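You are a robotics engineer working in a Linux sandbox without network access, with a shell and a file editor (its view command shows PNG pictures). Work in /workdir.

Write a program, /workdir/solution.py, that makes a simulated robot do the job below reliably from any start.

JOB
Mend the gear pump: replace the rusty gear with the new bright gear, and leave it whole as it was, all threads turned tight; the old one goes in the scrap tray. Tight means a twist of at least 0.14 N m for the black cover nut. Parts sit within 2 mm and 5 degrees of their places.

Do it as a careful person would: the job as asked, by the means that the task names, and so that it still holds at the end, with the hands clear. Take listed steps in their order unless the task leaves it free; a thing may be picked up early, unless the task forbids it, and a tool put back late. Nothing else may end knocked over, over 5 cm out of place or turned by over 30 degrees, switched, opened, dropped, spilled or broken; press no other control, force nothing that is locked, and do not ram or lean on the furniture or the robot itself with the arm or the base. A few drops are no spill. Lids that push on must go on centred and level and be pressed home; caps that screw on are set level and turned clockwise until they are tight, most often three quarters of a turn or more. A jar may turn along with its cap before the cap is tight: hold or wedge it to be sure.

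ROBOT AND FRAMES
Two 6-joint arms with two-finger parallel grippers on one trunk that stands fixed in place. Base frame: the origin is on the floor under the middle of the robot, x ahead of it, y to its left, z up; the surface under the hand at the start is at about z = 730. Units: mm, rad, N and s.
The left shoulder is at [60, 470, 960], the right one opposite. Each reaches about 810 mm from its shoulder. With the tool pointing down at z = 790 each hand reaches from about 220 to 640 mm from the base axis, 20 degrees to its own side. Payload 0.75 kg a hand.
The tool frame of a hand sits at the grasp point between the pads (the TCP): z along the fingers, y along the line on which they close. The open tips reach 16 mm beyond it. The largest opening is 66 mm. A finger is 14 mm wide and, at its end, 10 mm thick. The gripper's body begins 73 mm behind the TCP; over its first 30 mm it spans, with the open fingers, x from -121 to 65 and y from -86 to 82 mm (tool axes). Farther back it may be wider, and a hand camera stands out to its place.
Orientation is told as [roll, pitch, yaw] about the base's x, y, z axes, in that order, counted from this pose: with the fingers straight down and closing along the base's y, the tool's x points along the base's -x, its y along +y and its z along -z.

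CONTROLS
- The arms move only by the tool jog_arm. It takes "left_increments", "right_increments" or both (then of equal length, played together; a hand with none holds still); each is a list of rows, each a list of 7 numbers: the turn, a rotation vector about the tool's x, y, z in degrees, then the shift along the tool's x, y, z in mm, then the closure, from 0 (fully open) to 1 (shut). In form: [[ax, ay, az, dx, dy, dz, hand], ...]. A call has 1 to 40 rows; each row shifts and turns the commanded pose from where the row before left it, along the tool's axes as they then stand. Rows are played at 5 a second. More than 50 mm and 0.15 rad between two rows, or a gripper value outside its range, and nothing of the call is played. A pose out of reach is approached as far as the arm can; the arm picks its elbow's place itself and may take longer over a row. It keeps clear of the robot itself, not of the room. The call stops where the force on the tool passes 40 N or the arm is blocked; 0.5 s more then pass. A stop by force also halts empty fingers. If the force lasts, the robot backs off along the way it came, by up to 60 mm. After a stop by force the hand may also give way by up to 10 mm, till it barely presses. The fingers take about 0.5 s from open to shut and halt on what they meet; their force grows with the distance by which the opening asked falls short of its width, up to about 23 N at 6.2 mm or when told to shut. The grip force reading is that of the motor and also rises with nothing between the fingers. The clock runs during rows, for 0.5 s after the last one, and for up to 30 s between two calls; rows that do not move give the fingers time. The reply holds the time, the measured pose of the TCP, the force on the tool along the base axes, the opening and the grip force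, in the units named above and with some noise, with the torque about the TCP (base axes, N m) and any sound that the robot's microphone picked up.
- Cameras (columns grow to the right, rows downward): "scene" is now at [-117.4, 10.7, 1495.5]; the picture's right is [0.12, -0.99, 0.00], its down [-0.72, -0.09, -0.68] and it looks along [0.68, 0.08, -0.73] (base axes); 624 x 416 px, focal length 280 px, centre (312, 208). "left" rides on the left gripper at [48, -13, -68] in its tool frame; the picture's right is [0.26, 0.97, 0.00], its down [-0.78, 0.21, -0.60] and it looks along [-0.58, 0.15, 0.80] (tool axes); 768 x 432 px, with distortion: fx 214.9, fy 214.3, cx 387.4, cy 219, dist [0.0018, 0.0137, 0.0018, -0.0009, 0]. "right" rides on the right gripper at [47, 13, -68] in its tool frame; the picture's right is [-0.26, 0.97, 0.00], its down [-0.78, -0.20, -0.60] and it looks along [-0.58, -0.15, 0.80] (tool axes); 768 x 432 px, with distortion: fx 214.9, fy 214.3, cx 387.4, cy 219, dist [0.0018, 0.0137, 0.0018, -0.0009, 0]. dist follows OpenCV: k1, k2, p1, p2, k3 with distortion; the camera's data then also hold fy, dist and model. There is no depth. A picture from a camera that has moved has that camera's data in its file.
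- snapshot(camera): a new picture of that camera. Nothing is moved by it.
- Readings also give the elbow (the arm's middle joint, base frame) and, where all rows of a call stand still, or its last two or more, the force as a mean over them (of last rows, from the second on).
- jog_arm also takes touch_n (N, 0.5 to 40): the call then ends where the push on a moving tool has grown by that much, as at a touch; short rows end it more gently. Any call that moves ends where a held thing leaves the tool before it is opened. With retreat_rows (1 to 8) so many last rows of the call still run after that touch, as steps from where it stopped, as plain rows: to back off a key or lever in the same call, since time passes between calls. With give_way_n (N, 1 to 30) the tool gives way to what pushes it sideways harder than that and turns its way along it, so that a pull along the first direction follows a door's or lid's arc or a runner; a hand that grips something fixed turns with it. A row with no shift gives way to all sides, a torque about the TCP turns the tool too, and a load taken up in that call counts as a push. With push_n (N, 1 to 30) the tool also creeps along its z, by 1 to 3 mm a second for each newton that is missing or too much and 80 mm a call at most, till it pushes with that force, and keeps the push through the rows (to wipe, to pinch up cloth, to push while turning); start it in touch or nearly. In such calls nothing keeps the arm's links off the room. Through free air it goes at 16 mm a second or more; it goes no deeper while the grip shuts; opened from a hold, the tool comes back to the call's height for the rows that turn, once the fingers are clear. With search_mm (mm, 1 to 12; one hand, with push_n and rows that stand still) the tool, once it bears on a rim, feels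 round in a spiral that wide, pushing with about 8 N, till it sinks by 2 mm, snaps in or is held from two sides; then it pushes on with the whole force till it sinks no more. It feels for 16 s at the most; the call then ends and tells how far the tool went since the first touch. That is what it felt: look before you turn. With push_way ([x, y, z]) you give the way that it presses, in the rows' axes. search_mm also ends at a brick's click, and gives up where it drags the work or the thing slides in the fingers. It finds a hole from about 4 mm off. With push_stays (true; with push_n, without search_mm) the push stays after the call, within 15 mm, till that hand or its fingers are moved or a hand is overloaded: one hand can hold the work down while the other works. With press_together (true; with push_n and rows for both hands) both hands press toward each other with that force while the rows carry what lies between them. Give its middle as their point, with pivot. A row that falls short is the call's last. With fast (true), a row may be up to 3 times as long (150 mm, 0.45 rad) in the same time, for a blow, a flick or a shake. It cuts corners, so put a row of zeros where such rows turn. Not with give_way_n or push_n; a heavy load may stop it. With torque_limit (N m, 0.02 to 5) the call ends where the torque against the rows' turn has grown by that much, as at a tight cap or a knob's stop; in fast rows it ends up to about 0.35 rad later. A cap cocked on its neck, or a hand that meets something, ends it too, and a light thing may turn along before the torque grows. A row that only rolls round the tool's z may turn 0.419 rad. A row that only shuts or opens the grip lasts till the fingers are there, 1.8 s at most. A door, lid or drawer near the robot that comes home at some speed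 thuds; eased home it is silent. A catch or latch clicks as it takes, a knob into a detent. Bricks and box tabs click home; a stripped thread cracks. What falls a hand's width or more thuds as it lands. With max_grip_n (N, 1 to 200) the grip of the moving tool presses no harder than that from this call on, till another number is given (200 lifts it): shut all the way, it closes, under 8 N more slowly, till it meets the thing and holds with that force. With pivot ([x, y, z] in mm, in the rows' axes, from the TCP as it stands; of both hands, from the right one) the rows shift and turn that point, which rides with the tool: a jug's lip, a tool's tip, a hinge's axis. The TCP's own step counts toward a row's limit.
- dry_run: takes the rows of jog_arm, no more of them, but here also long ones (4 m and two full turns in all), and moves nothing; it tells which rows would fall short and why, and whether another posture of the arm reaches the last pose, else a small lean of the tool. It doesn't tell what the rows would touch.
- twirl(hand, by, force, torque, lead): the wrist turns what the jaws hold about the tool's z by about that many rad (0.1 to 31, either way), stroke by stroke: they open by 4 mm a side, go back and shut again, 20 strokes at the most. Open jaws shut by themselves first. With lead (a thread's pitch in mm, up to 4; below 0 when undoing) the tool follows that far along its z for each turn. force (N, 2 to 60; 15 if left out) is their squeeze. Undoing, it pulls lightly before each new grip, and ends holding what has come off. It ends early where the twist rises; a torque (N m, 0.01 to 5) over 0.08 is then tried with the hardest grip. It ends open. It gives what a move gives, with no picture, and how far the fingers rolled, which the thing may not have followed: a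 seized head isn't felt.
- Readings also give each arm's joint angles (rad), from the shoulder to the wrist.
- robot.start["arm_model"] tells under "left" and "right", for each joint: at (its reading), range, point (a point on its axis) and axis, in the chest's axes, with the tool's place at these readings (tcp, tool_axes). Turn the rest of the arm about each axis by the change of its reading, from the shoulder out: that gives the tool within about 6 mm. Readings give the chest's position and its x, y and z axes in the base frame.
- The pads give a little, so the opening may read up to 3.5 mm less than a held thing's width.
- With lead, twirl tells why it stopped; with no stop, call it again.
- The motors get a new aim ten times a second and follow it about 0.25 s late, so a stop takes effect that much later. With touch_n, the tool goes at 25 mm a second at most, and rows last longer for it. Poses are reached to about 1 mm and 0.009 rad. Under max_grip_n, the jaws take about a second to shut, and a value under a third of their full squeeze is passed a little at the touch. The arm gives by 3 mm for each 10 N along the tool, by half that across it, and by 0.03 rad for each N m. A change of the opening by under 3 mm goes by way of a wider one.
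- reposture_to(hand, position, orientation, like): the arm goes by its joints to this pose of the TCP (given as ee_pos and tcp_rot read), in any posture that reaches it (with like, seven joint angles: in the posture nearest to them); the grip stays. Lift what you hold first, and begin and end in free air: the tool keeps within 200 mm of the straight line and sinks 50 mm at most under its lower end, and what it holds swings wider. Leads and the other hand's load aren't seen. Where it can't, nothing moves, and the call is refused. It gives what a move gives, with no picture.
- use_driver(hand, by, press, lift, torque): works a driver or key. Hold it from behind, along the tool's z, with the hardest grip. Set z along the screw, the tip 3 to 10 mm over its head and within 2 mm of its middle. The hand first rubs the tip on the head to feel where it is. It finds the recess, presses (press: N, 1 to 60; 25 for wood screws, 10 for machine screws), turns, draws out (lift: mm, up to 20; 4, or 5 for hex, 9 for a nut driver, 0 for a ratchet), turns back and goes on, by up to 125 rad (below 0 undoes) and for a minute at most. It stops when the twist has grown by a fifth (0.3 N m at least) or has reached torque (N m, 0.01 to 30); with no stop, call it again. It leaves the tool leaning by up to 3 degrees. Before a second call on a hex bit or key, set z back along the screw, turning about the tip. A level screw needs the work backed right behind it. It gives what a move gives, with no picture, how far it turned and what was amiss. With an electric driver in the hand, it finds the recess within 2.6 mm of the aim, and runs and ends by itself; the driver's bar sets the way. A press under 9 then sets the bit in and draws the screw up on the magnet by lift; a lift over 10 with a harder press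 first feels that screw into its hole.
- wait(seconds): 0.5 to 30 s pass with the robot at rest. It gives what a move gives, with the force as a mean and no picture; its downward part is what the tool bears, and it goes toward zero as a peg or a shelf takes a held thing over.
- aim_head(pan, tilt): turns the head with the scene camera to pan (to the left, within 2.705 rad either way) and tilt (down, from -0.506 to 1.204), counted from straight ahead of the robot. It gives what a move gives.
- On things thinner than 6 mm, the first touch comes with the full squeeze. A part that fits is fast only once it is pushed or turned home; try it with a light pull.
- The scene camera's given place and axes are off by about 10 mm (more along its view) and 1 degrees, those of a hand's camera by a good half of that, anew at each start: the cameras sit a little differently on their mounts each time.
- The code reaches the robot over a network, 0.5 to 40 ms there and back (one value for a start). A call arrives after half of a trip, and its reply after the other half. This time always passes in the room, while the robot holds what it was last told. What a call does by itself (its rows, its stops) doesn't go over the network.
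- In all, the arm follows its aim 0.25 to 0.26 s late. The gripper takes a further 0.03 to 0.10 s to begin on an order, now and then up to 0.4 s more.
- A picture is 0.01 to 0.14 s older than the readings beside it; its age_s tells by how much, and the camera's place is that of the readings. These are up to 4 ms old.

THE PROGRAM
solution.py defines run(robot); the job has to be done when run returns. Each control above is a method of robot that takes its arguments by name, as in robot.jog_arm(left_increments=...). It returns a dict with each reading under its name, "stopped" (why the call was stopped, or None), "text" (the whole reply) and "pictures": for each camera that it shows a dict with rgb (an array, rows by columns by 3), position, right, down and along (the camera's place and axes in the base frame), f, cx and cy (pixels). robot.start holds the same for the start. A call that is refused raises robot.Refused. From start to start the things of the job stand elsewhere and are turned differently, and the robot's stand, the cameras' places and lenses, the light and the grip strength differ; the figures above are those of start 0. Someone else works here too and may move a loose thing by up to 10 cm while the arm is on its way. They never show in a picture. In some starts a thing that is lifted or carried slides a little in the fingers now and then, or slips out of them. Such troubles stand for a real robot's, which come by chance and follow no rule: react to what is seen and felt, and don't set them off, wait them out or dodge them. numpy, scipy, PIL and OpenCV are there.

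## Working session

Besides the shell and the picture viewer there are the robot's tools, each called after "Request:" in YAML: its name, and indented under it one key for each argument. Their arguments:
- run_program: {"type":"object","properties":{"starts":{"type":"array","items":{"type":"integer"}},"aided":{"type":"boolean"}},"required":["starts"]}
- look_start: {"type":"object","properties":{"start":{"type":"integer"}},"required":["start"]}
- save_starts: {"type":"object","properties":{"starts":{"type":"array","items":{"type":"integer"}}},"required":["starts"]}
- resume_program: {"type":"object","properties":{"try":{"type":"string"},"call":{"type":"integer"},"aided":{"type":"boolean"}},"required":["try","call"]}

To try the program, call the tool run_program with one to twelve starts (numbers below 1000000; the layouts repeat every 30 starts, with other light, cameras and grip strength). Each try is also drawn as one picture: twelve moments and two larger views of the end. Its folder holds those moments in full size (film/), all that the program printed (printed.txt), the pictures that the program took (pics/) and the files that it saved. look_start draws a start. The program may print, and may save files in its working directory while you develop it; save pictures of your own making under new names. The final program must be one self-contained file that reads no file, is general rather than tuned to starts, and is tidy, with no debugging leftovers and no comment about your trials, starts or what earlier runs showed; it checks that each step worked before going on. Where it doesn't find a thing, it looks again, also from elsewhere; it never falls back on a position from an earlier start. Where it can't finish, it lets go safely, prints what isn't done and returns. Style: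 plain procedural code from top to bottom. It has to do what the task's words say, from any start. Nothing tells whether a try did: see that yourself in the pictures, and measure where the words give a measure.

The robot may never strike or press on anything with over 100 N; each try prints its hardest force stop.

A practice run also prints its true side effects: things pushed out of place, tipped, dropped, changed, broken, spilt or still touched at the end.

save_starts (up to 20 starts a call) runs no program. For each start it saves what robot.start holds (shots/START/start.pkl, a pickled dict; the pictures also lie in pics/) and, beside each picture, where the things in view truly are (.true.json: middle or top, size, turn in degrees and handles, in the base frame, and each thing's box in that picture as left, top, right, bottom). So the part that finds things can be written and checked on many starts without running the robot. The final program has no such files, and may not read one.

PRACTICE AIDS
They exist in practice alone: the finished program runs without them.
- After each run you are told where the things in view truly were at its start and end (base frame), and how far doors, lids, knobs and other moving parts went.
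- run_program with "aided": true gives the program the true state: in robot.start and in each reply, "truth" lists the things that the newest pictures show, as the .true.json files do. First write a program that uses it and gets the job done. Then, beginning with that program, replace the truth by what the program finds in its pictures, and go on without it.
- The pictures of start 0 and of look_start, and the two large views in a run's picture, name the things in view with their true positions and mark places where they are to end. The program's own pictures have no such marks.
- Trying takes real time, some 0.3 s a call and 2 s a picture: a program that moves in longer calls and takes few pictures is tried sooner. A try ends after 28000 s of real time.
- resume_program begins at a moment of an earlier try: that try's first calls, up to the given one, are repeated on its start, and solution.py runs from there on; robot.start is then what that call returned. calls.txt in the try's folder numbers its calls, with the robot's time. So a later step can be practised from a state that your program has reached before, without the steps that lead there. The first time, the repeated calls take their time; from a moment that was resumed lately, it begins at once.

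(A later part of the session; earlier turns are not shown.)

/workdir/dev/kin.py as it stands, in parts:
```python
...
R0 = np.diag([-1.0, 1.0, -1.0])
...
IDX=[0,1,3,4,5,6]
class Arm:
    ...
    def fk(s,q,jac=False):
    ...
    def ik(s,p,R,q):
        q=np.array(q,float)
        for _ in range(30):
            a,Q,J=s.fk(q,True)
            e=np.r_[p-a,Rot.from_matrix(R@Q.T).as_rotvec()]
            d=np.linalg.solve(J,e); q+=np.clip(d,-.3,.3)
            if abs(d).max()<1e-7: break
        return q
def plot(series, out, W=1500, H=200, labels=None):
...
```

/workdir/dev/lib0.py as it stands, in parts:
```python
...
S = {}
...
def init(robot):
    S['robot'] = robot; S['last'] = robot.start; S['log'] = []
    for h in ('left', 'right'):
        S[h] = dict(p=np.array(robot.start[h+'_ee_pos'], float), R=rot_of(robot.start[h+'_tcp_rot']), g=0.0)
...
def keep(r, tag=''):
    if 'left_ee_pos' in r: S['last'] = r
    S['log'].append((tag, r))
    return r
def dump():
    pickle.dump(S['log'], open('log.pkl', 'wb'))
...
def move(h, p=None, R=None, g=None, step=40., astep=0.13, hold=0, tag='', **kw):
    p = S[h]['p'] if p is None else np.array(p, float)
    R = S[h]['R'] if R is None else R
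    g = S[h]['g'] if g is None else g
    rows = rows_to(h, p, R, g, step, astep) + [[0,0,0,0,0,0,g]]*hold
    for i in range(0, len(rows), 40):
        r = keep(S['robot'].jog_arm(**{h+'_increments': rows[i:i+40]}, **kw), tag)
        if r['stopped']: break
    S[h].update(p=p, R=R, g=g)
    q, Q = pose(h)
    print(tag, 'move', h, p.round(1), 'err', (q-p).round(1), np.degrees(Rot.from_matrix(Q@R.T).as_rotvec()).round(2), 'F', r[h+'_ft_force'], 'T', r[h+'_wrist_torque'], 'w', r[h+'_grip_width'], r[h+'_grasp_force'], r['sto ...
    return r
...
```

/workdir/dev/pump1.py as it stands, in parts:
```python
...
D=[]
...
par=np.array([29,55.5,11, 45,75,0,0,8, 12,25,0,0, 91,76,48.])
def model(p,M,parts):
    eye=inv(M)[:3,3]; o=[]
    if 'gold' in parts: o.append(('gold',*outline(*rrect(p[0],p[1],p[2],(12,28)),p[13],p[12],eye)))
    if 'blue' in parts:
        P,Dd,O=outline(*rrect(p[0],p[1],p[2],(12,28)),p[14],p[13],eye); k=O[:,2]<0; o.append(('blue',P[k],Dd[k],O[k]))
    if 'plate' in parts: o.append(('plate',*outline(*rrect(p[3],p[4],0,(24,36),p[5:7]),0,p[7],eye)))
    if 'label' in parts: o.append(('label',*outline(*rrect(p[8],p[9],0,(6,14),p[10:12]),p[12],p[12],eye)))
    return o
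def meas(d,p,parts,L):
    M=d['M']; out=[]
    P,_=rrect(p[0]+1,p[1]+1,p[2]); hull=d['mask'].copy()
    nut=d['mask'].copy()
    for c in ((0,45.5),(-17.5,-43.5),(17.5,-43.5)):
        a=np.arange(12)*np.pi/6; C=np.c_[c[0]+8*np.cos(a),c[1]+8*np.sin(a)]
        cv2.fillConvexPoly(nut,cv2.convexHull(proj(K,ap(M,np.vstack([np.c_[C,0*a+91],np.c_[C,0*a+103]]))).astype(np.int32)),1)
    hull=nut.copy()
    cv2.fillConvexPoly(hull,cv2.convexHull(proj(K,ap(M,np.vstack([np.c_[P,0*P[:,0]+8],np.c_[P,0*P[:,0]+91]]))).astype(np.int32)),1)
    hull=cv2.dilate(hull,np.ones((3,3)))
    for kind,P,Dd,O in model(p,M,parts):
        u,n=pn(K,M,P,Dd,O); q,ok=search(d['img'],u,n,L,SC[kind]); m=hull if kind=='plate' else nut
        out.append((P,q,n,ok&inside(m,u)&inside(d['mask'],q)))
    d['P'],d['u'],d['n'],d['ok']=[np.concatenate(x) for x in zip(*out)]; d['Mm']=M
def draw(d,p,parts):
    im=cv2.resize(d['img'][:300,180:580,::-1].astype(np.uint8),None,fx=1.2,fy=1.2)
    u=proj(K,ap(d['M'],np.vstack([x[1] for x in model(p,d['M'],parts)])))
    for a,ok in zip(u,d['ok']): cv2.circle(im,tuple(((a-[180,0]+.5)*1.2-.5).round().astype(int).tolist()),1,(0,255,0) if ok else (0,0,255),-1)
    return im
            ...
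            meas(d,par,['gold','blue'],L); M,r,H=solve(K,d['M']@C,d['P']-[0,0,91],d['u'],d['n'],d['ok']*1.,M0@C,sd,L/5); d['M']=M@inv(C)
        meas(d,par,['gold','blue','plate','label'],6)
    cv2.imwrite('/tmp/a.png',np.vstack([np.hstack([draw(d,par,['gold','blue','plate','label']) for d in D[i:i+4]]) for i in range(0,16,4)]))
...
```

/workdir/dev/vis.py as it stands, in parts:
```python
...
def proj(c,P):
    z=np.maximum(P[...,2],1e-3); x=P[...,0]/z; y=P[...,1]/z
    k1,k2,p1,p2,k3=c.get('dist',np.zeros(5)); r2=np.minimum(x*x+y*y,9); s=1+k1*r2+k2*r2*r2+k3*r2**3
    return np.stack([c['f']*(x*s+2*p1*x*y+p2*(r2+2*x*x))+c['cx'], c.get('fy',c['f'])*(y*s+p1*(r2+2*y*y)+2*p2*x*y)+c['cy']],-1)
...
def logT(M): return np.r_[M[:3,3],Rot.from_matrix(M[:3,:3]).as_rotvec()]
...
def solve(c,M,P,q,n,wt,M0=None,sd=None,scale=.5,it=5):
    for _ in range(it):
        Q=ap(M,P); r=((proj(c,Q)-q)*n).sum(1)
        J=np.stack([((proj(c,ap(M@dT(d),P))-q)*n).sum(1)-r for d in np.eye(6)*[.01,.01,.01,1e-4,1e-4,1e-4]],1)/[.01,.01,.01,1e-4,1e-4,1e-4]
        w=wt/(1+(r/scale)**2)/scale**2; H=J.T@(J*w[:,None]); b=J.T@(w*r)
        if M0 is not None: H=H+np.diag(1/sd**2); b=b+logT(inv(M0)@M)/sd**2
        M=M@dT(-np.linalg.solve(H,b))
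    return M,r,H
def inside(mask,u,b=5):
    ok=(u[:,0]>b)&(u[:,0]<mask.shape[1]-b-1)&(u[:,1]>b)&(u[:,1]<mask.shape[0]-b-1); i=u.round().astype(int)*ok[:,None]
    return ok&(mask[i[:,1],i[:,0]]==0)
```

View /tmp/a.png

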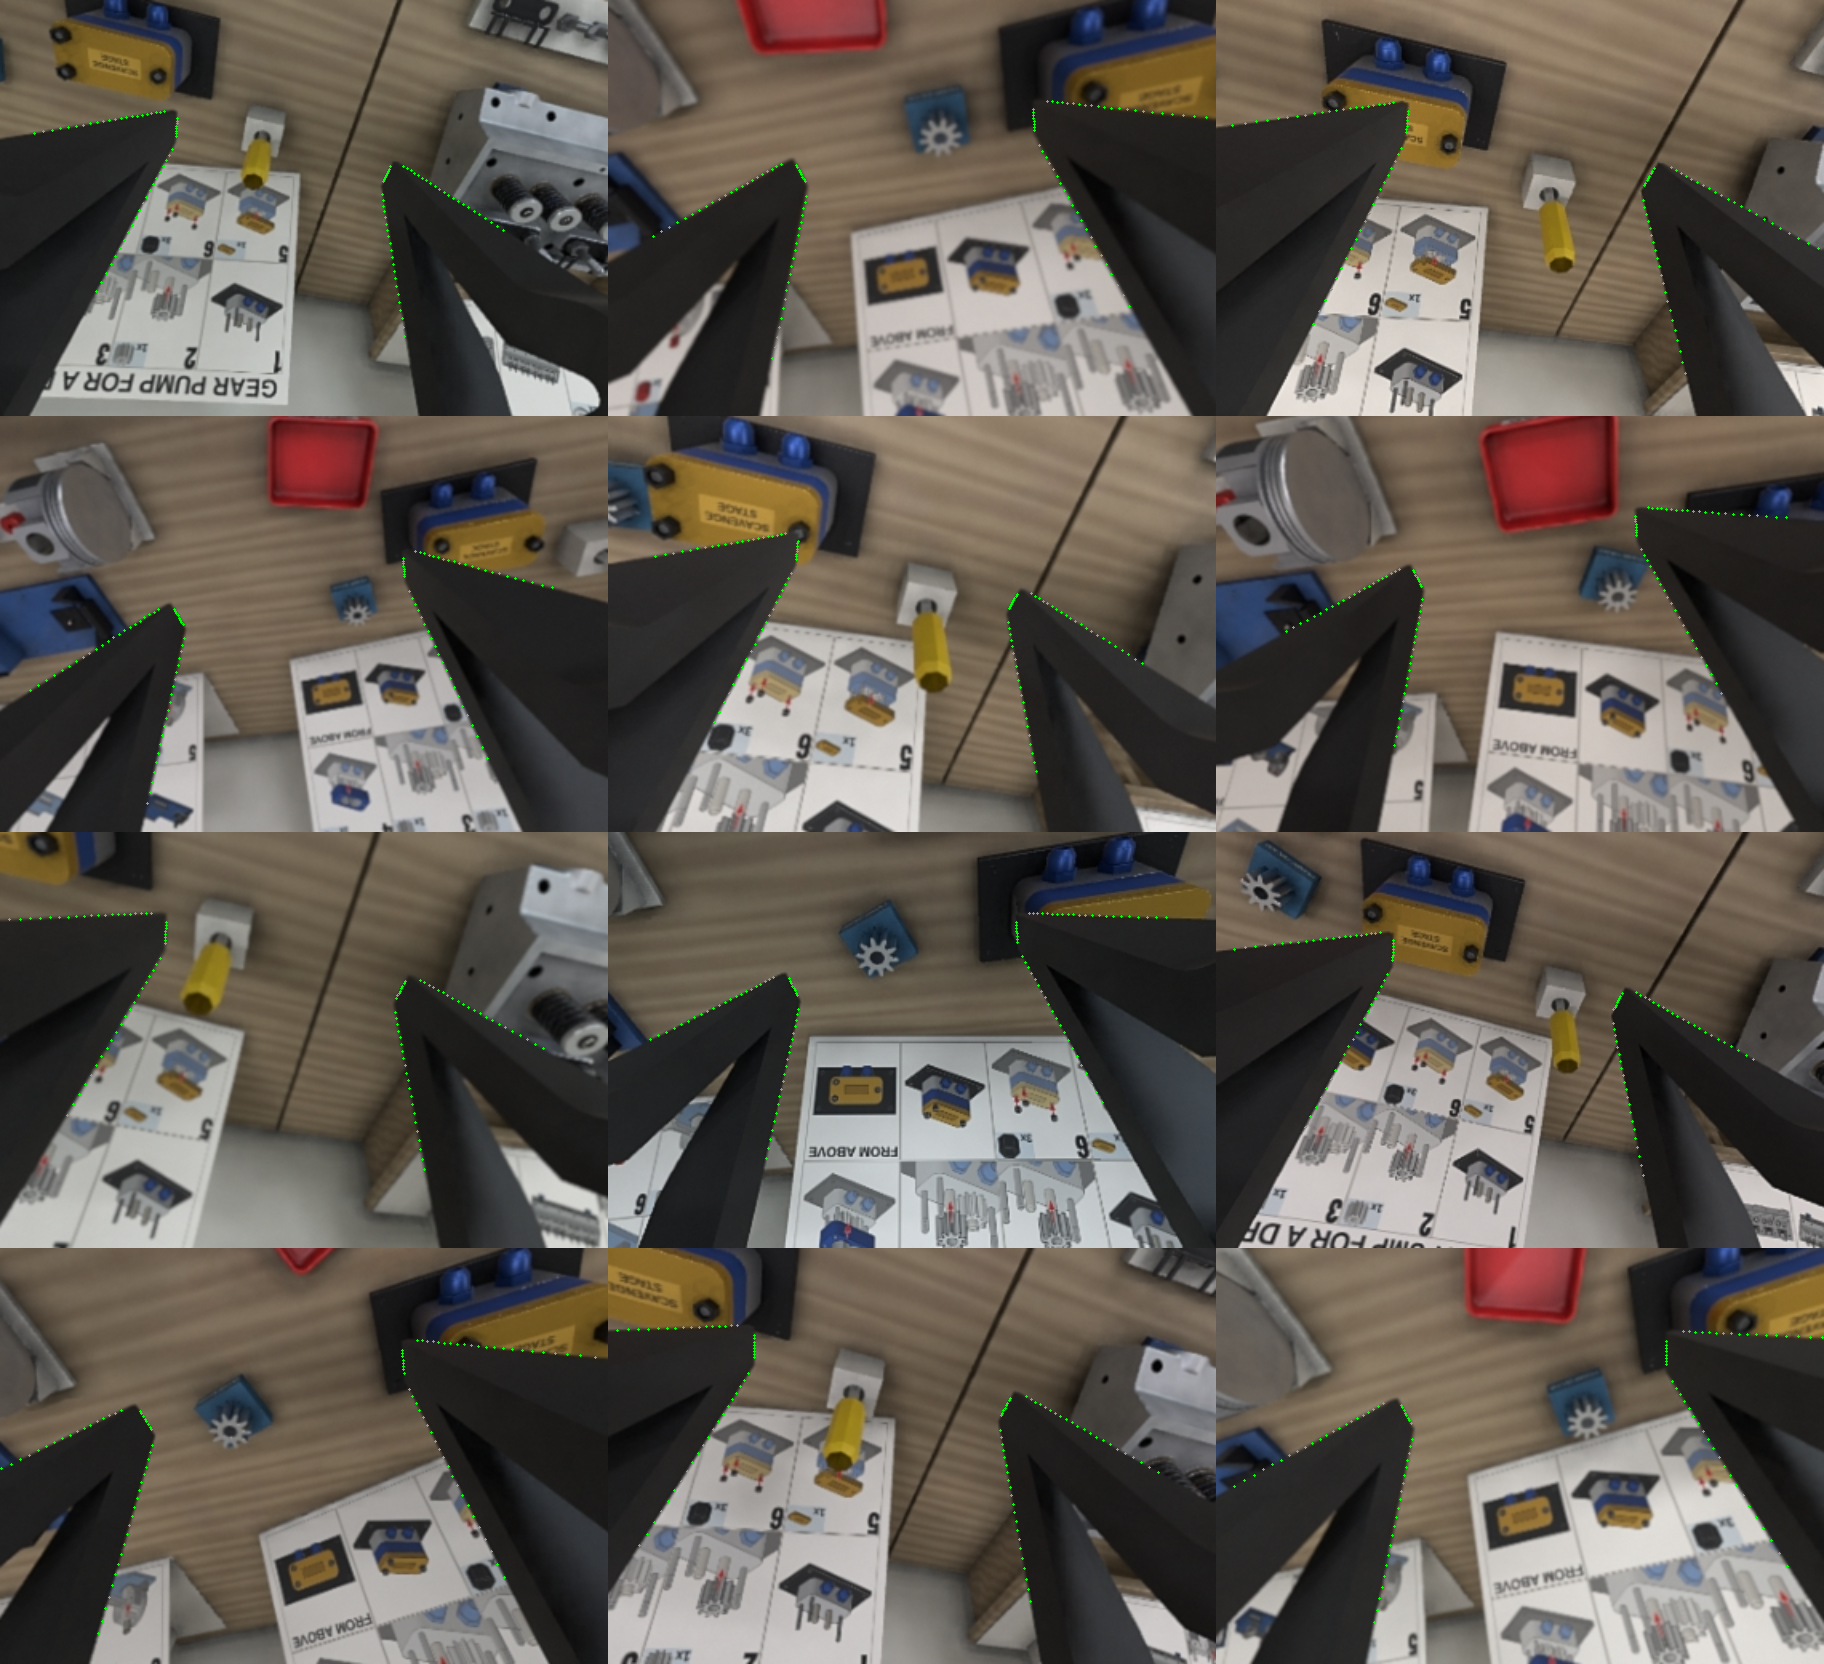

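```bash
cd /workdir; python3 - <<'EOF'
s=open('dev/pump1.py').read()
s=s.replace("k=O[:,2]<0; o.append(('blue',P[k],Dd[k],O[k]))","o.append(('blue',P,Dd,O))")
s=s.replace("ok&inside(m,u)&inside(d['mask'],q)))","ok&inside(m,u)&inside(d['mask'],q)&((O[:,2]<0)|(kind!='blue'))))")
s=s.replace("def model(p,M,parts):\n    eye=inv(M)[:3,3]","def model(p,M,parts):\n    eye=inv(M)[:3,3]")
s=s[:s.index("        meas(d,par,['gold','blue','plate','label'],6)")]+'''
    AL=['gold','blue','plate','label']; free=[0,2,3,4,5,6,7,8,9,10,11,13,14]
    for L in (12,8,5,3,2,2):
        Hs=np.zeros((len(free),)*2); bs=np.zeros(len(free)); R=[]
        for d in D:
            meas(d,par,AL,L); C=T(t=(0,0,91)); sc=max(.4,L/4)
            M,r,H=solve(K,d['M']@C,d['P']-[0,0,91],d['u'],d['n'],d['ok']*1.,scale=sc); d['M']=M@inv(C)
            f=lambda p,x:((proj(K,ap(d['M']@dT(x),np.vstack([m[1] for m in model(p,d['Mm'],AL)])))-d['u'])*d['n']).sum(1)
            r=f(par,np.zeros(6)); w=d['ok']/(1+(r/sc)**2); R.append(r[d['ok']])
            Jp=np.stack([(f(par+np.eye(len(par))[j]*1e-3,np.zeros(6))-r)/1e-3 for j in free],1); Jx=np.stack([(f(par,x*1e-5)-r)/1e-5 for x in np.eye(6)],1)
            Jp=Jp-Jx@np.linalg.solve(Jx.T@(Jx*w[:,None]),Jx.T@(Jp*w[:,None])); Jp=np.clip(Jp,-10,10)
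            Hs+=Jp.T@(Jp*w[:,None]); bs+=Jp.T@(w*r)
        par[free]-=np.linalg.solve(Hs+np.eye(len(free)),bs); print(L,par,np.median(abs(np.concatenate(R))))
    cv2.imwrite('/tmp/a.png',np.vstack([np.hstack([draw(d,par,AL) for d in D[i:i+4]]) for i in range(0,16,4)]))
    pickle.dump([{k:d[k] for k in ('s','q','fk','mo','M')} for d in D],open('/tmp/M.pkl','wb'))
    for d in D:
        tool=T(t=(425,70.5,730))@inv(d['M'])@inv(d['mo']); print(d['s'],d['fk'][:3,3].round(0),tool[:3,3]-d['fk'][:3,3],np.degrees(Rot.from_matrix(tool[:3,:3]@d['fk'][:3,:3].T).as_rotvec()),d['ok'].sum())
'''
open('dev/pump1.py','w').write(s)
EOF
time python3 dev/pump1.py
```

```text
12 [28.779 55.5   12.455 49.261 81.971  1.547  0.693  8.686 10.118 25.171 -0.464  1.143 91.    77.127 48.426] 0.9173989633015175
8 [28.732 55.5   12.813 49.814 84.263  0.851  0.204  7.918 10.088 25.144 -0.261  1.329 91.    76.655 48.236] 0.47496398299827736
5 [28.744 55.5   12.807 49.689 84.585  0.16  -0.067  8.351 10.089 25.145 -0.107  1.375 91.    75.894 47.594] 0.257923879185604
3 [28.782 55.5   12.847 49.728 84.759 -0.111 -0.194  8.183 10.07  25.145  0.013  1.405 91.    75.498 47.231] 0.18582545922627372
2 [28.808 55.5   12.917 49.736 84.825 -0.237 -0.267  8.129 10.053 25.146  0.095  1.422 91.    75.359 47.119] 0.15444240431526957
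2 [28.823 55.5   12.966 49.739 84.854 -0.275 -0.321  8.121 10.049 25.149  0.125  1.431 91.    75.337 47.095] 0.13595634483332325
0 [426.  73. 965.] [0.796 1.654 2.024] [-0.743  1.275 -0.725] 211
0 [401.  75. 886.] [0.36  1.238 1.592] [-0.737  1.58  -0.358] 209
0 [404.  71. 875.] [0.15  1.457 1.32 ] [-0.631  1.556 -0.291] 201
0 [426. 116. 856.] [0.775 1.333 1.777] [-0.831  1.274 -0.168] 183
0 [446.  28. 874.] [0.334 1.612 0.916] [-0.687  1.403 -0.831] 190
0 [409.  29. 852.] [0.854 1.839 1.161] [-0.703  1.614 -0.441] 194
0 [423.  71. 862.] [1.002 0.742 1.375] [-0.974  1.469 -0.15 ] 198
0 [424.  72. 864.] [-0.879  1.195  0.752] [-1.059  1.7   -0.212] 175
0 [424. 111. 865.] [-0.662  0.411  1.036] [-1.116  1.579 -0.156] 207
0 [426.  73. 933.] [-0.658  5.94   0.17 ] [-3.288  1.624 -0.643] 189
0 [428.  69. 908.] [0.611 0.933 1.421] [-0.796  1.275 -0.576] 215
0 [427.  69. 902.] [0.945 2.283 1.953] [-0.667  1.574 -0.334] 190
0 [427.  68. 889.] [-0.069  2.721  0.319] [-0.291  1.638 -0.377] 199
0 [427.  31. 884.] [-0.162  2.817  1.192] [-0.306  1.75  -0.584] 225
0 [400.  70. 884.] [0.44  1.558 1.474] [-0.675  1.617 -0.359] 202
0 [371.  72. 846.] [0.858 4.231 0.034] [0.179 0.941 0.54 ] 201
0 [364.  67. 839.] [-6.309  5.461 -0.235] [-0.133 -3.17   0.524] 160
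0 [360.  70. 903.] [-0.305  1.07   2.214] [-0.493  1.607 -0.187] 212
0 [381. 150. 871.] [0.11  2.318 1.102] [-0.756  1.201  0.293] 217
1 [426.  70. 960.] [-5.443  3.873  1.987] [-0.565 -0.696  5.443] 182
1 [399.  71. 884.] [2.3   4.991 1.675] [-0.379  2.381  5.804] 192
1 [401.  69. 871.] [2.261 4.959 1.409] [-0.462  2.371  5.934] 188
1 [424. 116. 857.] [0.012 5.126 1.113] [-0.631  1.452  5.825] 139
1 [444.  27. 872.] [3.611 4.572 1.309] [-0.394  2.586  5.197] 166
1 [407.  29. 852.] [3.107 4.642 1.432] [-0.313  2.181  5.665] 194
1 [423.  71. 863.] [-3.49   3.724  1.425] [-0.539 -2.453  5.745] 134
1 [423.  71. 864.] [1.958 3.217 1.493] [-0.491  3.218  5.788] 144
1 [423. 111. 865.] [0.672 3.469 0.961] [-0.9    2.303  6.128] 201
1 [425.  72. 931.] [1.106 3.161 2.015] [-0.773  2.388  5.617] 155
1 [425.  70. 904.] [-2.979  4.208  2.577] [-0.767 -1.046  6.117] 155
1 [425.  71. 901.] [2.56  5.372 1.742] [-0.55   2.782  5.56 ] 165
1 [426.  70. 884.] [1.085 4.814 1.512] [0.198 2.595 5.717] 153
1 [425.  32. 881.] [1.631 0.991 0.651] [1.327 2.548 5.338] 185
1 [398.  71. 884.] [2.359 4.277 1.801] [-0.363  2.132  5.765] 194
1 [371.  71. 848.] [ 3.508 10.666 -1.609] [-1.967  1.685  6.429] 182
1 [362.  69. 837.] [-0.89  11.76  -1.049] [-3.247 -2.05   5.986] 142
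1 [358.  70. 902.] [1.857 5.235 2.024] [-0.313  2.648  5.712] 201
1 [378. 149. 871.] [1.948 6.605 0.481] [-1.413  3.268  6.098] 213
2 [425.  73. 961.] [-2.958 -5.431  1.389] [-2.196 -0.836  0.517] 199
2 [402.  72. 887.] [-1.929 -6.161  0.547] [-2.264 -0.543  0.743] 204
2 [402.  71. 870.] [-2.202 -6.137  1.303] [-2.26  -0.603  0.757] 196
2 [423. 116. 854.] [-1.097 -5.519  1.32 ] [-2.162 -0.982  0.89 ] 184
2 [443.  28. 871.] [-3.208 -5.747  0.741] [-2.113 -0.837  0.514] 180
2 [407.  29. 852.] [-2.697 -6.457 -0.001] [-2.105 -0.468  0.7  ] 186
2 [424.  70. 863.] [-2.398 -7.052  0.898] [-2.369 -0.76   0.696] 178
2 [423.  71. 864.] [-2.811 -6.653  0.926] [-2.31  -0.512  0.826] 155
2 [423. 109. 866.] [-2.391 -5.881  0.531] [-2.443 -0.631  0.816] 207
2 [426.  73. 933.] [-3.185 -7.532  0.226] [-2.268 -0.536  0.693] 162
2 [426.  71. 904.] [-1.677 -5.305  0.677] [-2.223 -0.803  0.672] 207
2 [425.  70. 903.] [-1.287 -4.339  1.014] [-2.061 -0.519  0.819] 192
2 [426.  68. 887.] [-2.649 -4.537  1.013] [-1.992 -0.628  0.694] 204
2 [428.  32. 883.] [-3.587 -4.937  0.471] [-1.882 -0.43   0.567] 225
2 [399.  69. 885.] [-1.999 -5.852  0.974] [-2.209 -0.593  0.693] 198
2 [372.  73. 847.] [-6.747 -6.408  0.945] [-2.439  0.104  0.162] 188
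2 [364.  68. 837.] [-34.808  -6.868 -10.739] [ -2.1   -14.074  -0.432] 164
2 [359.  71. 902.] [-2.667 -6.606  2.362] [-2.324 -0.438  0.869] 217
2 [379. 149. 871.] [-1.468 -5.486  4.401] [-2.262 -0.867  1.188] 223
real	0m36.419s
user	0m34.614s
sys	0m0.586s
```

View /tmp/a.png

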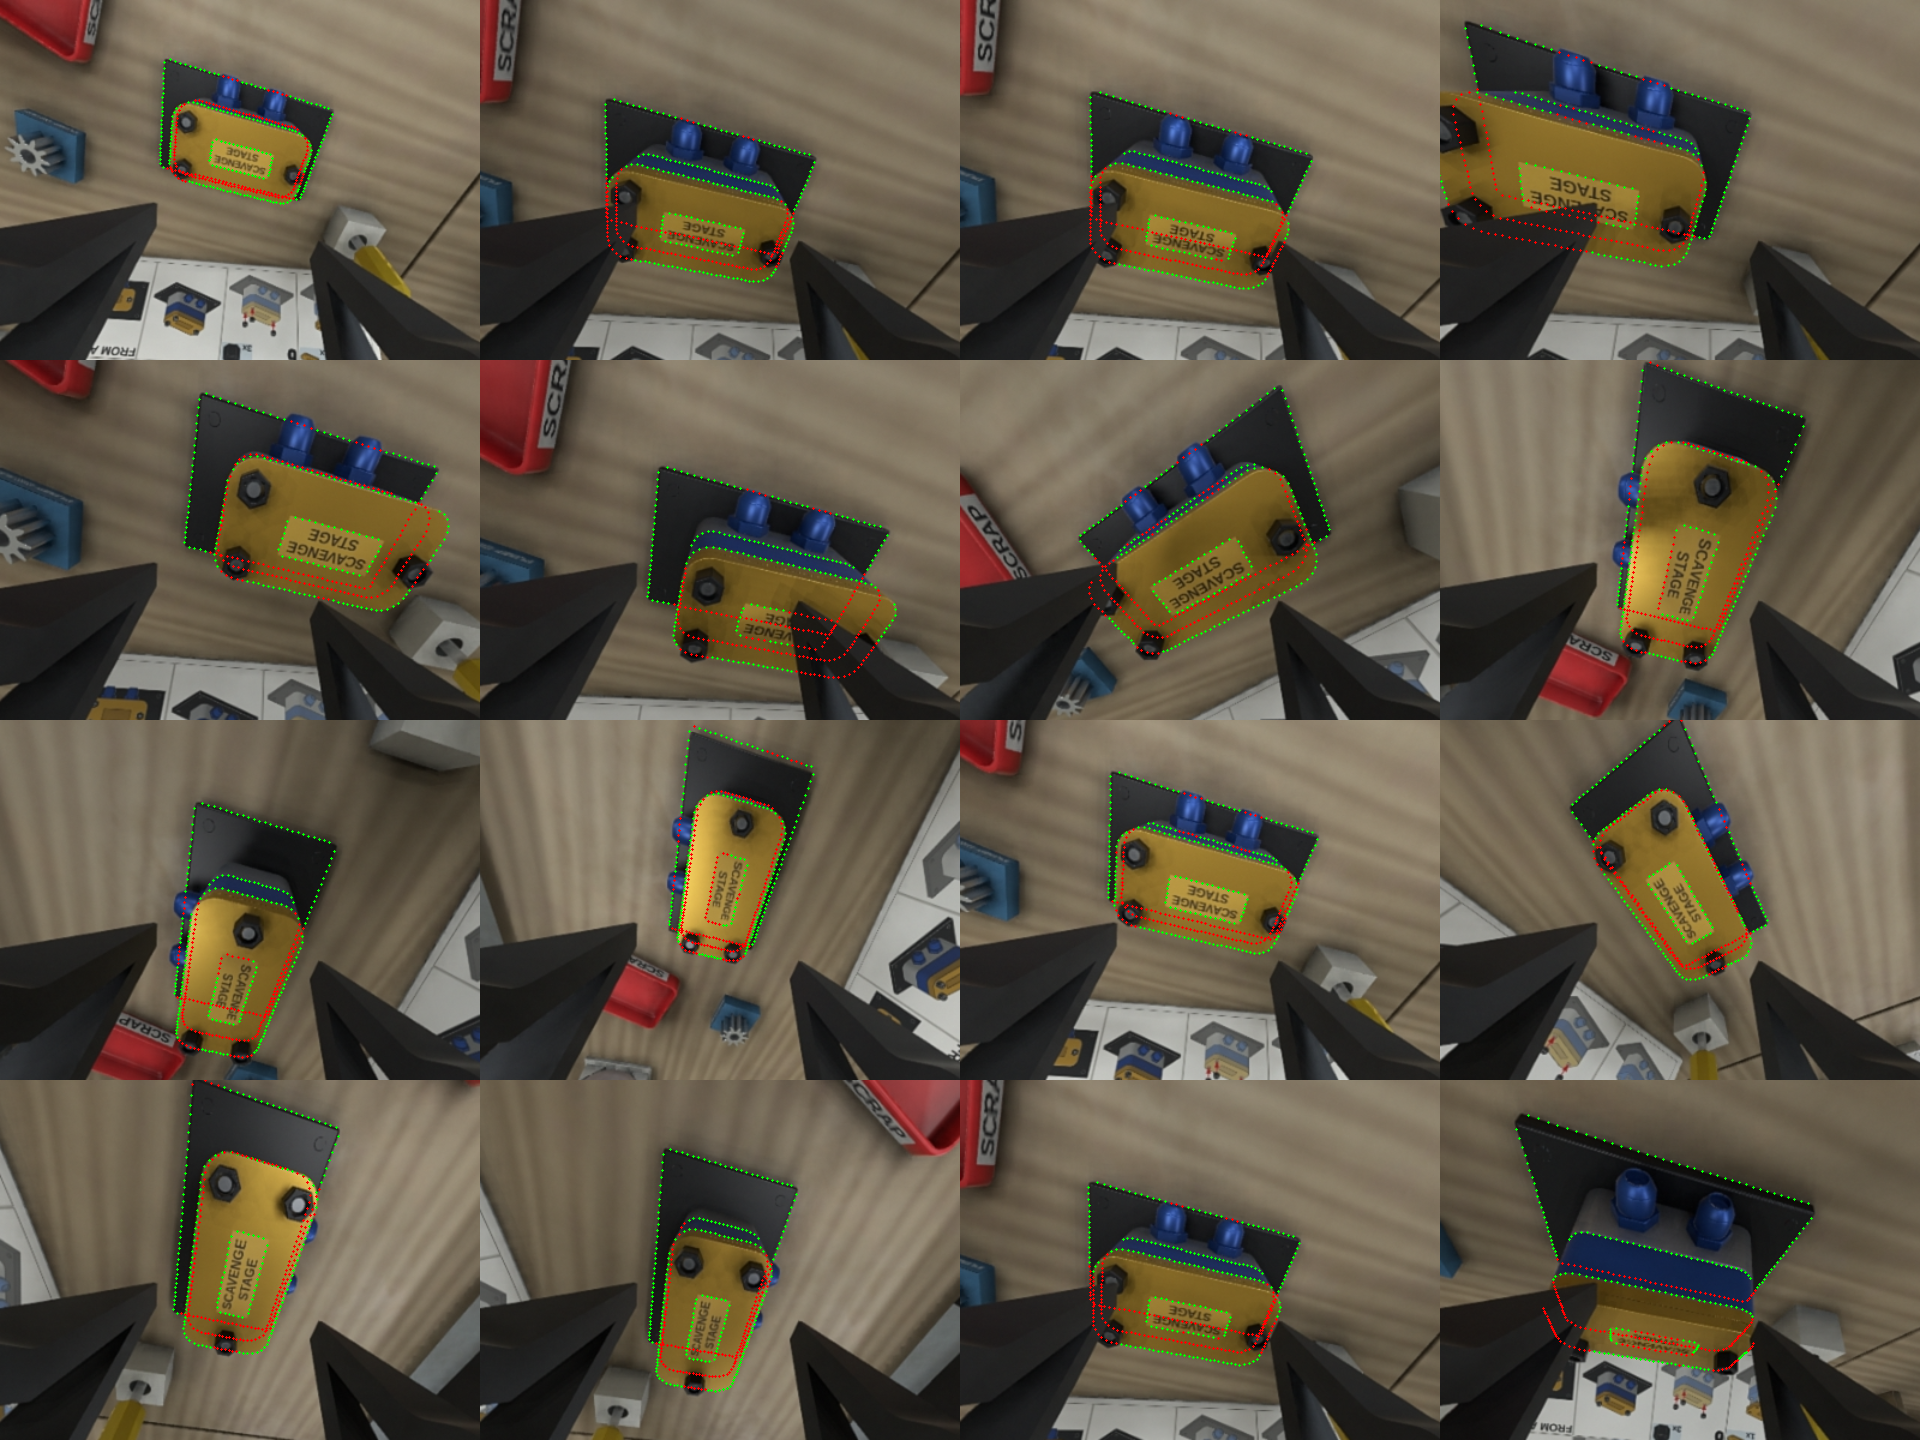

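```bash
cd /workdir; cat > dev/pump2.py <<'EOF'
import sys; sys.path.insert(0,'dev')
from pump1 import *
from scipy.optimize import least_squares
for d,e in zip(D,pickle.load(open('/tmp/M.pkl','rb'))): d['M']=e['M']
par=np.array([28.9,55.5,13,49.8,84.9,0,0,8.1,10.05,25.15,0,1.45,91,75.5,47.3])
AL=['gold','blue','plate','label']; free=[0,1,2,3,4,5,6,7,8,9,10,11,13,14]
W=T(t=(425,70.5,730)); C=T(t=(0,0,91))
arms={s:Arm(pickle.load(open(f'runs/006_start{s}/log.pkl','rb'))[0][1],'left') for s in range(3)}
def pred(d,v):
    p,R=arms[d['s']].fk(d['q']+v[:6]); return inv(T(R,p)@dT(v[6:12])@d['mo'])@W@T(t=v[12:15])
for rnd in range(4):
    for s in range(3):
        DD=[d for d in D if d['s']==s]
        f=lambda v:np.r_[np.concatenate([logT(inv(pred(d,v)@C)@d['M']@C)*[1,1,1,150,150,150] for d in DD]),v[:6]*3,v[6:9]*.3,v[9:12]*50,v[12:15]*.1]
        o=least_squares(f,np.zeros(15),loss='cauchy',f_scale=.5); v=o.x
        if rnd==3:
            print(s,np.degrees(v[:6]),v[6:9],np.degrees(v[9:12]),v[12:]); print((o.fun[:6*len(DD)].reshape(-1,6)*[1,1,1,.38,.38,.38]).round(2))
        for d in DD: d['M']=pred(d,v)
    for L in (4,2):
        Hs=np.zeros((len(free),)*2); bs=np.zeros(len(free)); R=[]
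        for d in D:
            meas(d,par,AL,L); sc=max(.4,L/4)
            M,r,H=solve(K,d['M']@C,d['P']-[0,0,91],d['u'],d['n'],d['ok']*1.,scale=sc); d['M']=M@inv(C)
            f=lambda p,x:((proj(K,ap(d['M']@dT(x),np.vstack([m[1] for m in model(p,d['Mm'],AL)])))-d['u'])*d['n']).sum(1)
            r=f(par,np.zeros(6)); w=d['ok']/(1+(r/sc)**2); R.append(r[d['ok']])
            Jp=np.stack([(f(par+np.eye(len(par))[j]*1e-3,np.zeros(6))-r)/1e-3 for j in free],1); Jx=np.stack([(f(par,x*1e-5)-r)/1e-5 for x in np.eye(6)],1)
            Jp=Jp-Jx@np.linalg.solve(Jx.T@(Jx*w[:,None]),Jx.T@(Jp*w[:,None])); Jp=np.clip(Jp,-10,10)
            Hs+=Jp.T@(Jp*w[:,None]); bs+=Jp.T@(w*r)
        Hs[1,1]+=1e6
        par[free]-=np.linalg.solve(Hs+np.eye(len(free)),bs)
    print(par,np.median(abs(np.concatenate(R))))
pickle.dump([{k:d[k] for k in ('s','q','fk','mo','M')} for d in D],open('/tmp/M2.pkl','wb'))
EOF
time python3 dev/pump2.py
```

```text
[28.839 55.5   13.043 49.787 84.885 -0.151 -0.378  8.036 10.057 25.146  0.113  1.455 91.    75.346 47.243] 0.12977808354531895
[28.834 55.5   13.045 49.778 84.876 -0.163 -0.399  8.059 10.056 25.144  0.116  1.448 91.    75.347 47.238] 0.12543788386827578
[28.834 55.5   13.046 49.777 84.873 -0.159 -0.396  8.059 10.055 25.143  0.118  1.447 91.    75.355 47.246] 0.12506884242084215
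0 [-0.341  0.224 -0.297  1.683  0.608 -1.011] [-0.885 -0.343 -1.911] [ 0.054 -0.28   0.003] [-2.07  -2.754  0.016]
[[-0.57 -0.41 -0.66 -0.02  0.08 -0.05]
 [ 0.32  0.14 -0.03  0.02 -0.21  0.07]
 [ 0.56 -0.07  0.18 -0.04 -0.22  0.07]
 [-0.09 -0.21 -0.3   0.02 -0.01  0.05]
 [-0.06  0.21  0.2  -0.04 -0.02  0.1 ]
 [-0.33 -0.09  0.09  0.05 -0.16 -0.  ]
 [-1.05  0.14  0.    0.02  0.03 -0.15]
 [ 0.1  -0.28  0.67  0.06 -0.01 -0.07]
 [-0.    0.27  0.43  0.06  0.05  0.01]
 [-0.26 -0.22  0.59  0.11  0.05 -0.06]
 [-0.27  0.49 -0.09  0.05  0.08  0.09]
 [-0.25  0.02 -0.65  0.13 -0.17 -0.13]
 [ 0.09 -0.2   1.01 -0.09 -0.05 -0.01]
 [ 0.14  0.13 -0.04 -0.03 -0.11  0.  ]
 [ 0.26 -0.23  0.01 -0.02 -0.22  0.05]
 [-0.22  0.31 -0.64  0.07  0.13  0.07]
 [ 0.25  0.15 -0.71  0.07  0.31 -0.01]
 [ 1.02  0.19 -0.44 -0.06 -0.23 -0.04]
 [ 0.88 -0.44  0.31  0.1  -0.15 -0.01]]
1 [-0.742 -0.55   0.918  2.345  0.76   4.492] [-1.1    0.045 -0.706] [-0.005 -0.152 -0.013] [-5.969 -0.946 -0.199]
[[-0.15 -0.08 -0.36 -0.06  0.08 -0.  ]
 [-0.02 -0.2  -0.04  0.04 -0.17  0.06]
 [-0.02  0.04  0.07  0.02 -0.02 -0.03]
 [-0.01 -0.4   0.6   0.07 -0.11  0.07]
 [-0.05 -0.36  0.36 -0.13 -0.16  0.02]
 [-0.14  0.13  0.4   0.02  0.14 -0.05]
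 [ 0.48 -0.01  0.04 -0.2   0.44 -0.47]
 [ 0.14  0.12  0.37 -0.06 -0.06 -0.01]
 [-0.05 -0.    0.57  0.17  0.05 -0.15]
 [-0.04  0.03 -0.49 -0.02  0.18 -0.24]
 [-0.34  0.32 -1.2  -0.03  0.47 -0.17]
 [-0.21  0.08 -0.25  0.1  -0.32  0.01]
 [ 0.03  0.03 -0.04 -0.33 -0.04  0.01]
 [ 0.16  0.32  0.31 -0.01  0.01  0.17]
 [-0.35  0.52 -0.27  0.03  0.05  0.1 ]
 [ 0.17 -0.13  0.07  0.03  0.07 -0.03]
 [-0.13 -0.34 -0.16  0.15  0.26 -0.02]
 [ 0.57  0.3  -0.49  0.04 -0.29  0.21]
 [ 0.49 -0.49 -0.07 -0.04 -0.25  0.25]]
2 [-0.166  0.558 -0.715  1.066 -1.886  0.343] [-0.95  -0.127 -2.125] [ 0.036 -0.207 -0.001] [ 7.574 -2.4   -0.434]
[[ 0.72 -0.44 -0.21 -0.01  0.08 -0.02]
 [ 0.02  0.16  0.51  0.07 -0.15  0.03]
 [ 0.27  0.18 -0.12  0.08 -0.07  0.07]
 [-0.18 -0.14 -0.32  0.05  0.03  0.01]
 [ 0.35  0.42 -0.1  -0.1   0.15  0.01]
 [-0.04  0.63  0.53 -0.13 -0.14  0.02]
 [-0.08  0.71 -0.14  0.03  0.07  0.07]
 [-0.27  0.04 -0.13 -0.07 -0.02 -0.06]
 [-0.03 -0.59  0.43  0.12 -0.02  0.05]
 [ 0.09  0.67  0.96 -0.12  0.02 -0.11]
 [-0.36 -0.46  0.44  0.01  0.07  0.01]
 [-0.65 -0.73  0.11  0.03 -0.2  -0.13]
 [-0.26 -0.1   0.09  0.04  0.07  0.03]
 [ 0.13  0.35  0.21 -0.1  -0.03  0.03]
 [-0.12 -0.23  0.04  0.01 -0.1   0.07]
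 [-0.07 -0.03 -0.5   0.08  0.16  0.01]
 [ 0.14 -0.07 -0.05 -0.11  0.36 -0.03]
 [ 0.3   0.09 -0.68  0.09 -0.13 -0.03]
 [ 0.15 -0.16 -0.24 -0.01  0.02 -0.09]]
[28.834 55.5   13.051 49.78  84.876 -0.155 -0.399  8.052 10.056 25.144  0.119  1.448 91.    75.355 47.247] 0.12490752228899016
real	1m34.066s
user	1m30.671s
sys	0m0.635s
```

```bash
cd /workdir; sed -i "s/^    print(tag, 'move'/    if S.get('v'): print(tag, 'move'/" dev/lib0.py; cat > dev/e4.py <<'EOF'
def run(robot):
    init(robot)
    keep(robot.start,'start')
    P=np.array([425, 60, 890.])
    def mv(p,R=None,tag='',**k):
        r=move('left', p, R, tag=tag, **k); r['cmd']=(S['left']['p'].copy(), S['left']['R'].copy())
    u=np.array([.665,-.747,0]); t=np.array([.747,.665,0])
    mv(P-20*u-10*t, R0)
    for i in range(10):
        mv(P,tag='rep',hold=2); mv(P-20*u-10*t,tag='back')
    for i in range(30): mv(P+.3*i*(u+t),tag='tiny')
    P=P+9*(u+t)
    for i in range(10): mv(P,tag='zero')
    for i in range(30): mv(P-.5*i*(u+t),tag='tinyb')
    dump()
EOF
cat dev/lib0.py dev/e4.py > solution.py
cat > /tmp/a.py <<'EOF'
import sys; sys.path.insert(0,'dev')
from kin import *
np.set_printoptions(precision=4,suppress=True,linewidth=200)
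L=pickle.load(open(sys.argv[1]+'/log.pkl','rb'))
A=Arm(L[0][1],'left')
E=[];Q=[];QC=[];N=[]
U=np.array([[.665,-.747,0],[.747,.665,0],[0,0,1]])
for t,r in L:
    if 'cmd' not in r or t=='back': continue
    q=np.array(r['left_joint angles'])[IDX]; Q.append(q);QC.append(A.ik(*r['cmd'],q))
    p,R=A.fk(q); E.append(U@(p-r['cmd'][0])); N.append(U@(r['left_ee_pos']-p))
E,Q,QC,N=map(np.array,(E[1:],Q[1:],QC[1:],N[1:]))
plot([[E[:,i],N[:,i]] for i in range(3)]+[[(QC-Q)[:,i]] for i in (0,1,2,4)],'/tmp/a.png',H=140,W=1200)
EOF
```

```text
(no output)
```

Request:
run_program:
  starts: [0]
  aided: true

```text
start 0: the program ran to its end; ended at 73 s after 91 calls; force stops 0; side effects: none; picture: runs/007_start0/film.png
truly, at the start (base frame, mm): bright gear middle [484.0, -128.0, 764.0], turned -99.0 degrees; blue gear housing middle [425.0, 70.0, 792.0], turned -90.0 degrees; gold pump cover middle [425.0, 70.0, 814.0], turned -90.0 degrees; black cover nut middle [425.0, 116.0, 827.0], turned -90.0 degrees; black cover nut middle [407.0, 27.0, 827.0], turned -90.0 degrees; black cover nut middle [442.0, 27.0, 827.0], turned -90.0 degrees; scrap tray top [334.0, -110.0, 734.0], turned 162.0 degrees; yellow nut driver middle [495.0, 230.0, 804.0], turned -90.0 degrees; scrap tray middle [334.0, -110.0, 744.0], turned 162.0 degrees; forged piston middle [315.0, -341.0, 791.0], turned -90.0 degrees; gear carton middle [484.0, -128.0, 740.0], turned -99.0 degrees; black guide plate middle [293.0, 478.0, 764.0], turned -90.0 degrees
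truly, at the end (base frame, mm): bright gear middle [484.0, -128.0, 764.0], turned -99.0 degrees; blue gear housing middle [425.0, 70.0, 792.0], turned -90.0 degrees; gold pump cover middle [425.0, 70.0, 814.0], turned -90.0 degrees; black cover nut middle [425.0, 116.0, 827.0], turned -90.0 degrees; black cover nut middle [407.0, 27.0, 827.0], turned -90.0 degrees; black cover nut middle [442.0, 27.0, 827.0], turned -90.0 degrees; scrap tray top [334.0, -110.0, 734.0], turned 162.0 degrees; yellow nut driver middle [495.0, 230.0, 804.0], turned -90.0 degrees; scrap tray middle [334.0, -110.0, 744.0], turned 162.0 degrees; gear carton middle [484.0, -128.0, 740.0], turned -99.0 degrees; gear pump leaflet middle [688.0, 103.0, 863.0], turned -81.0 degrees; forged piston middle [315.0, -341.0, 791.0], turned -90.0 degrees; black guide plate middle [293.0, 478.0, 764.0], turned -90.0 degrees
```

```bash
cd /workdir; python3 /tmp/a.py $(ls -d runs/* | tail -1)
```

```text
(no output)
```

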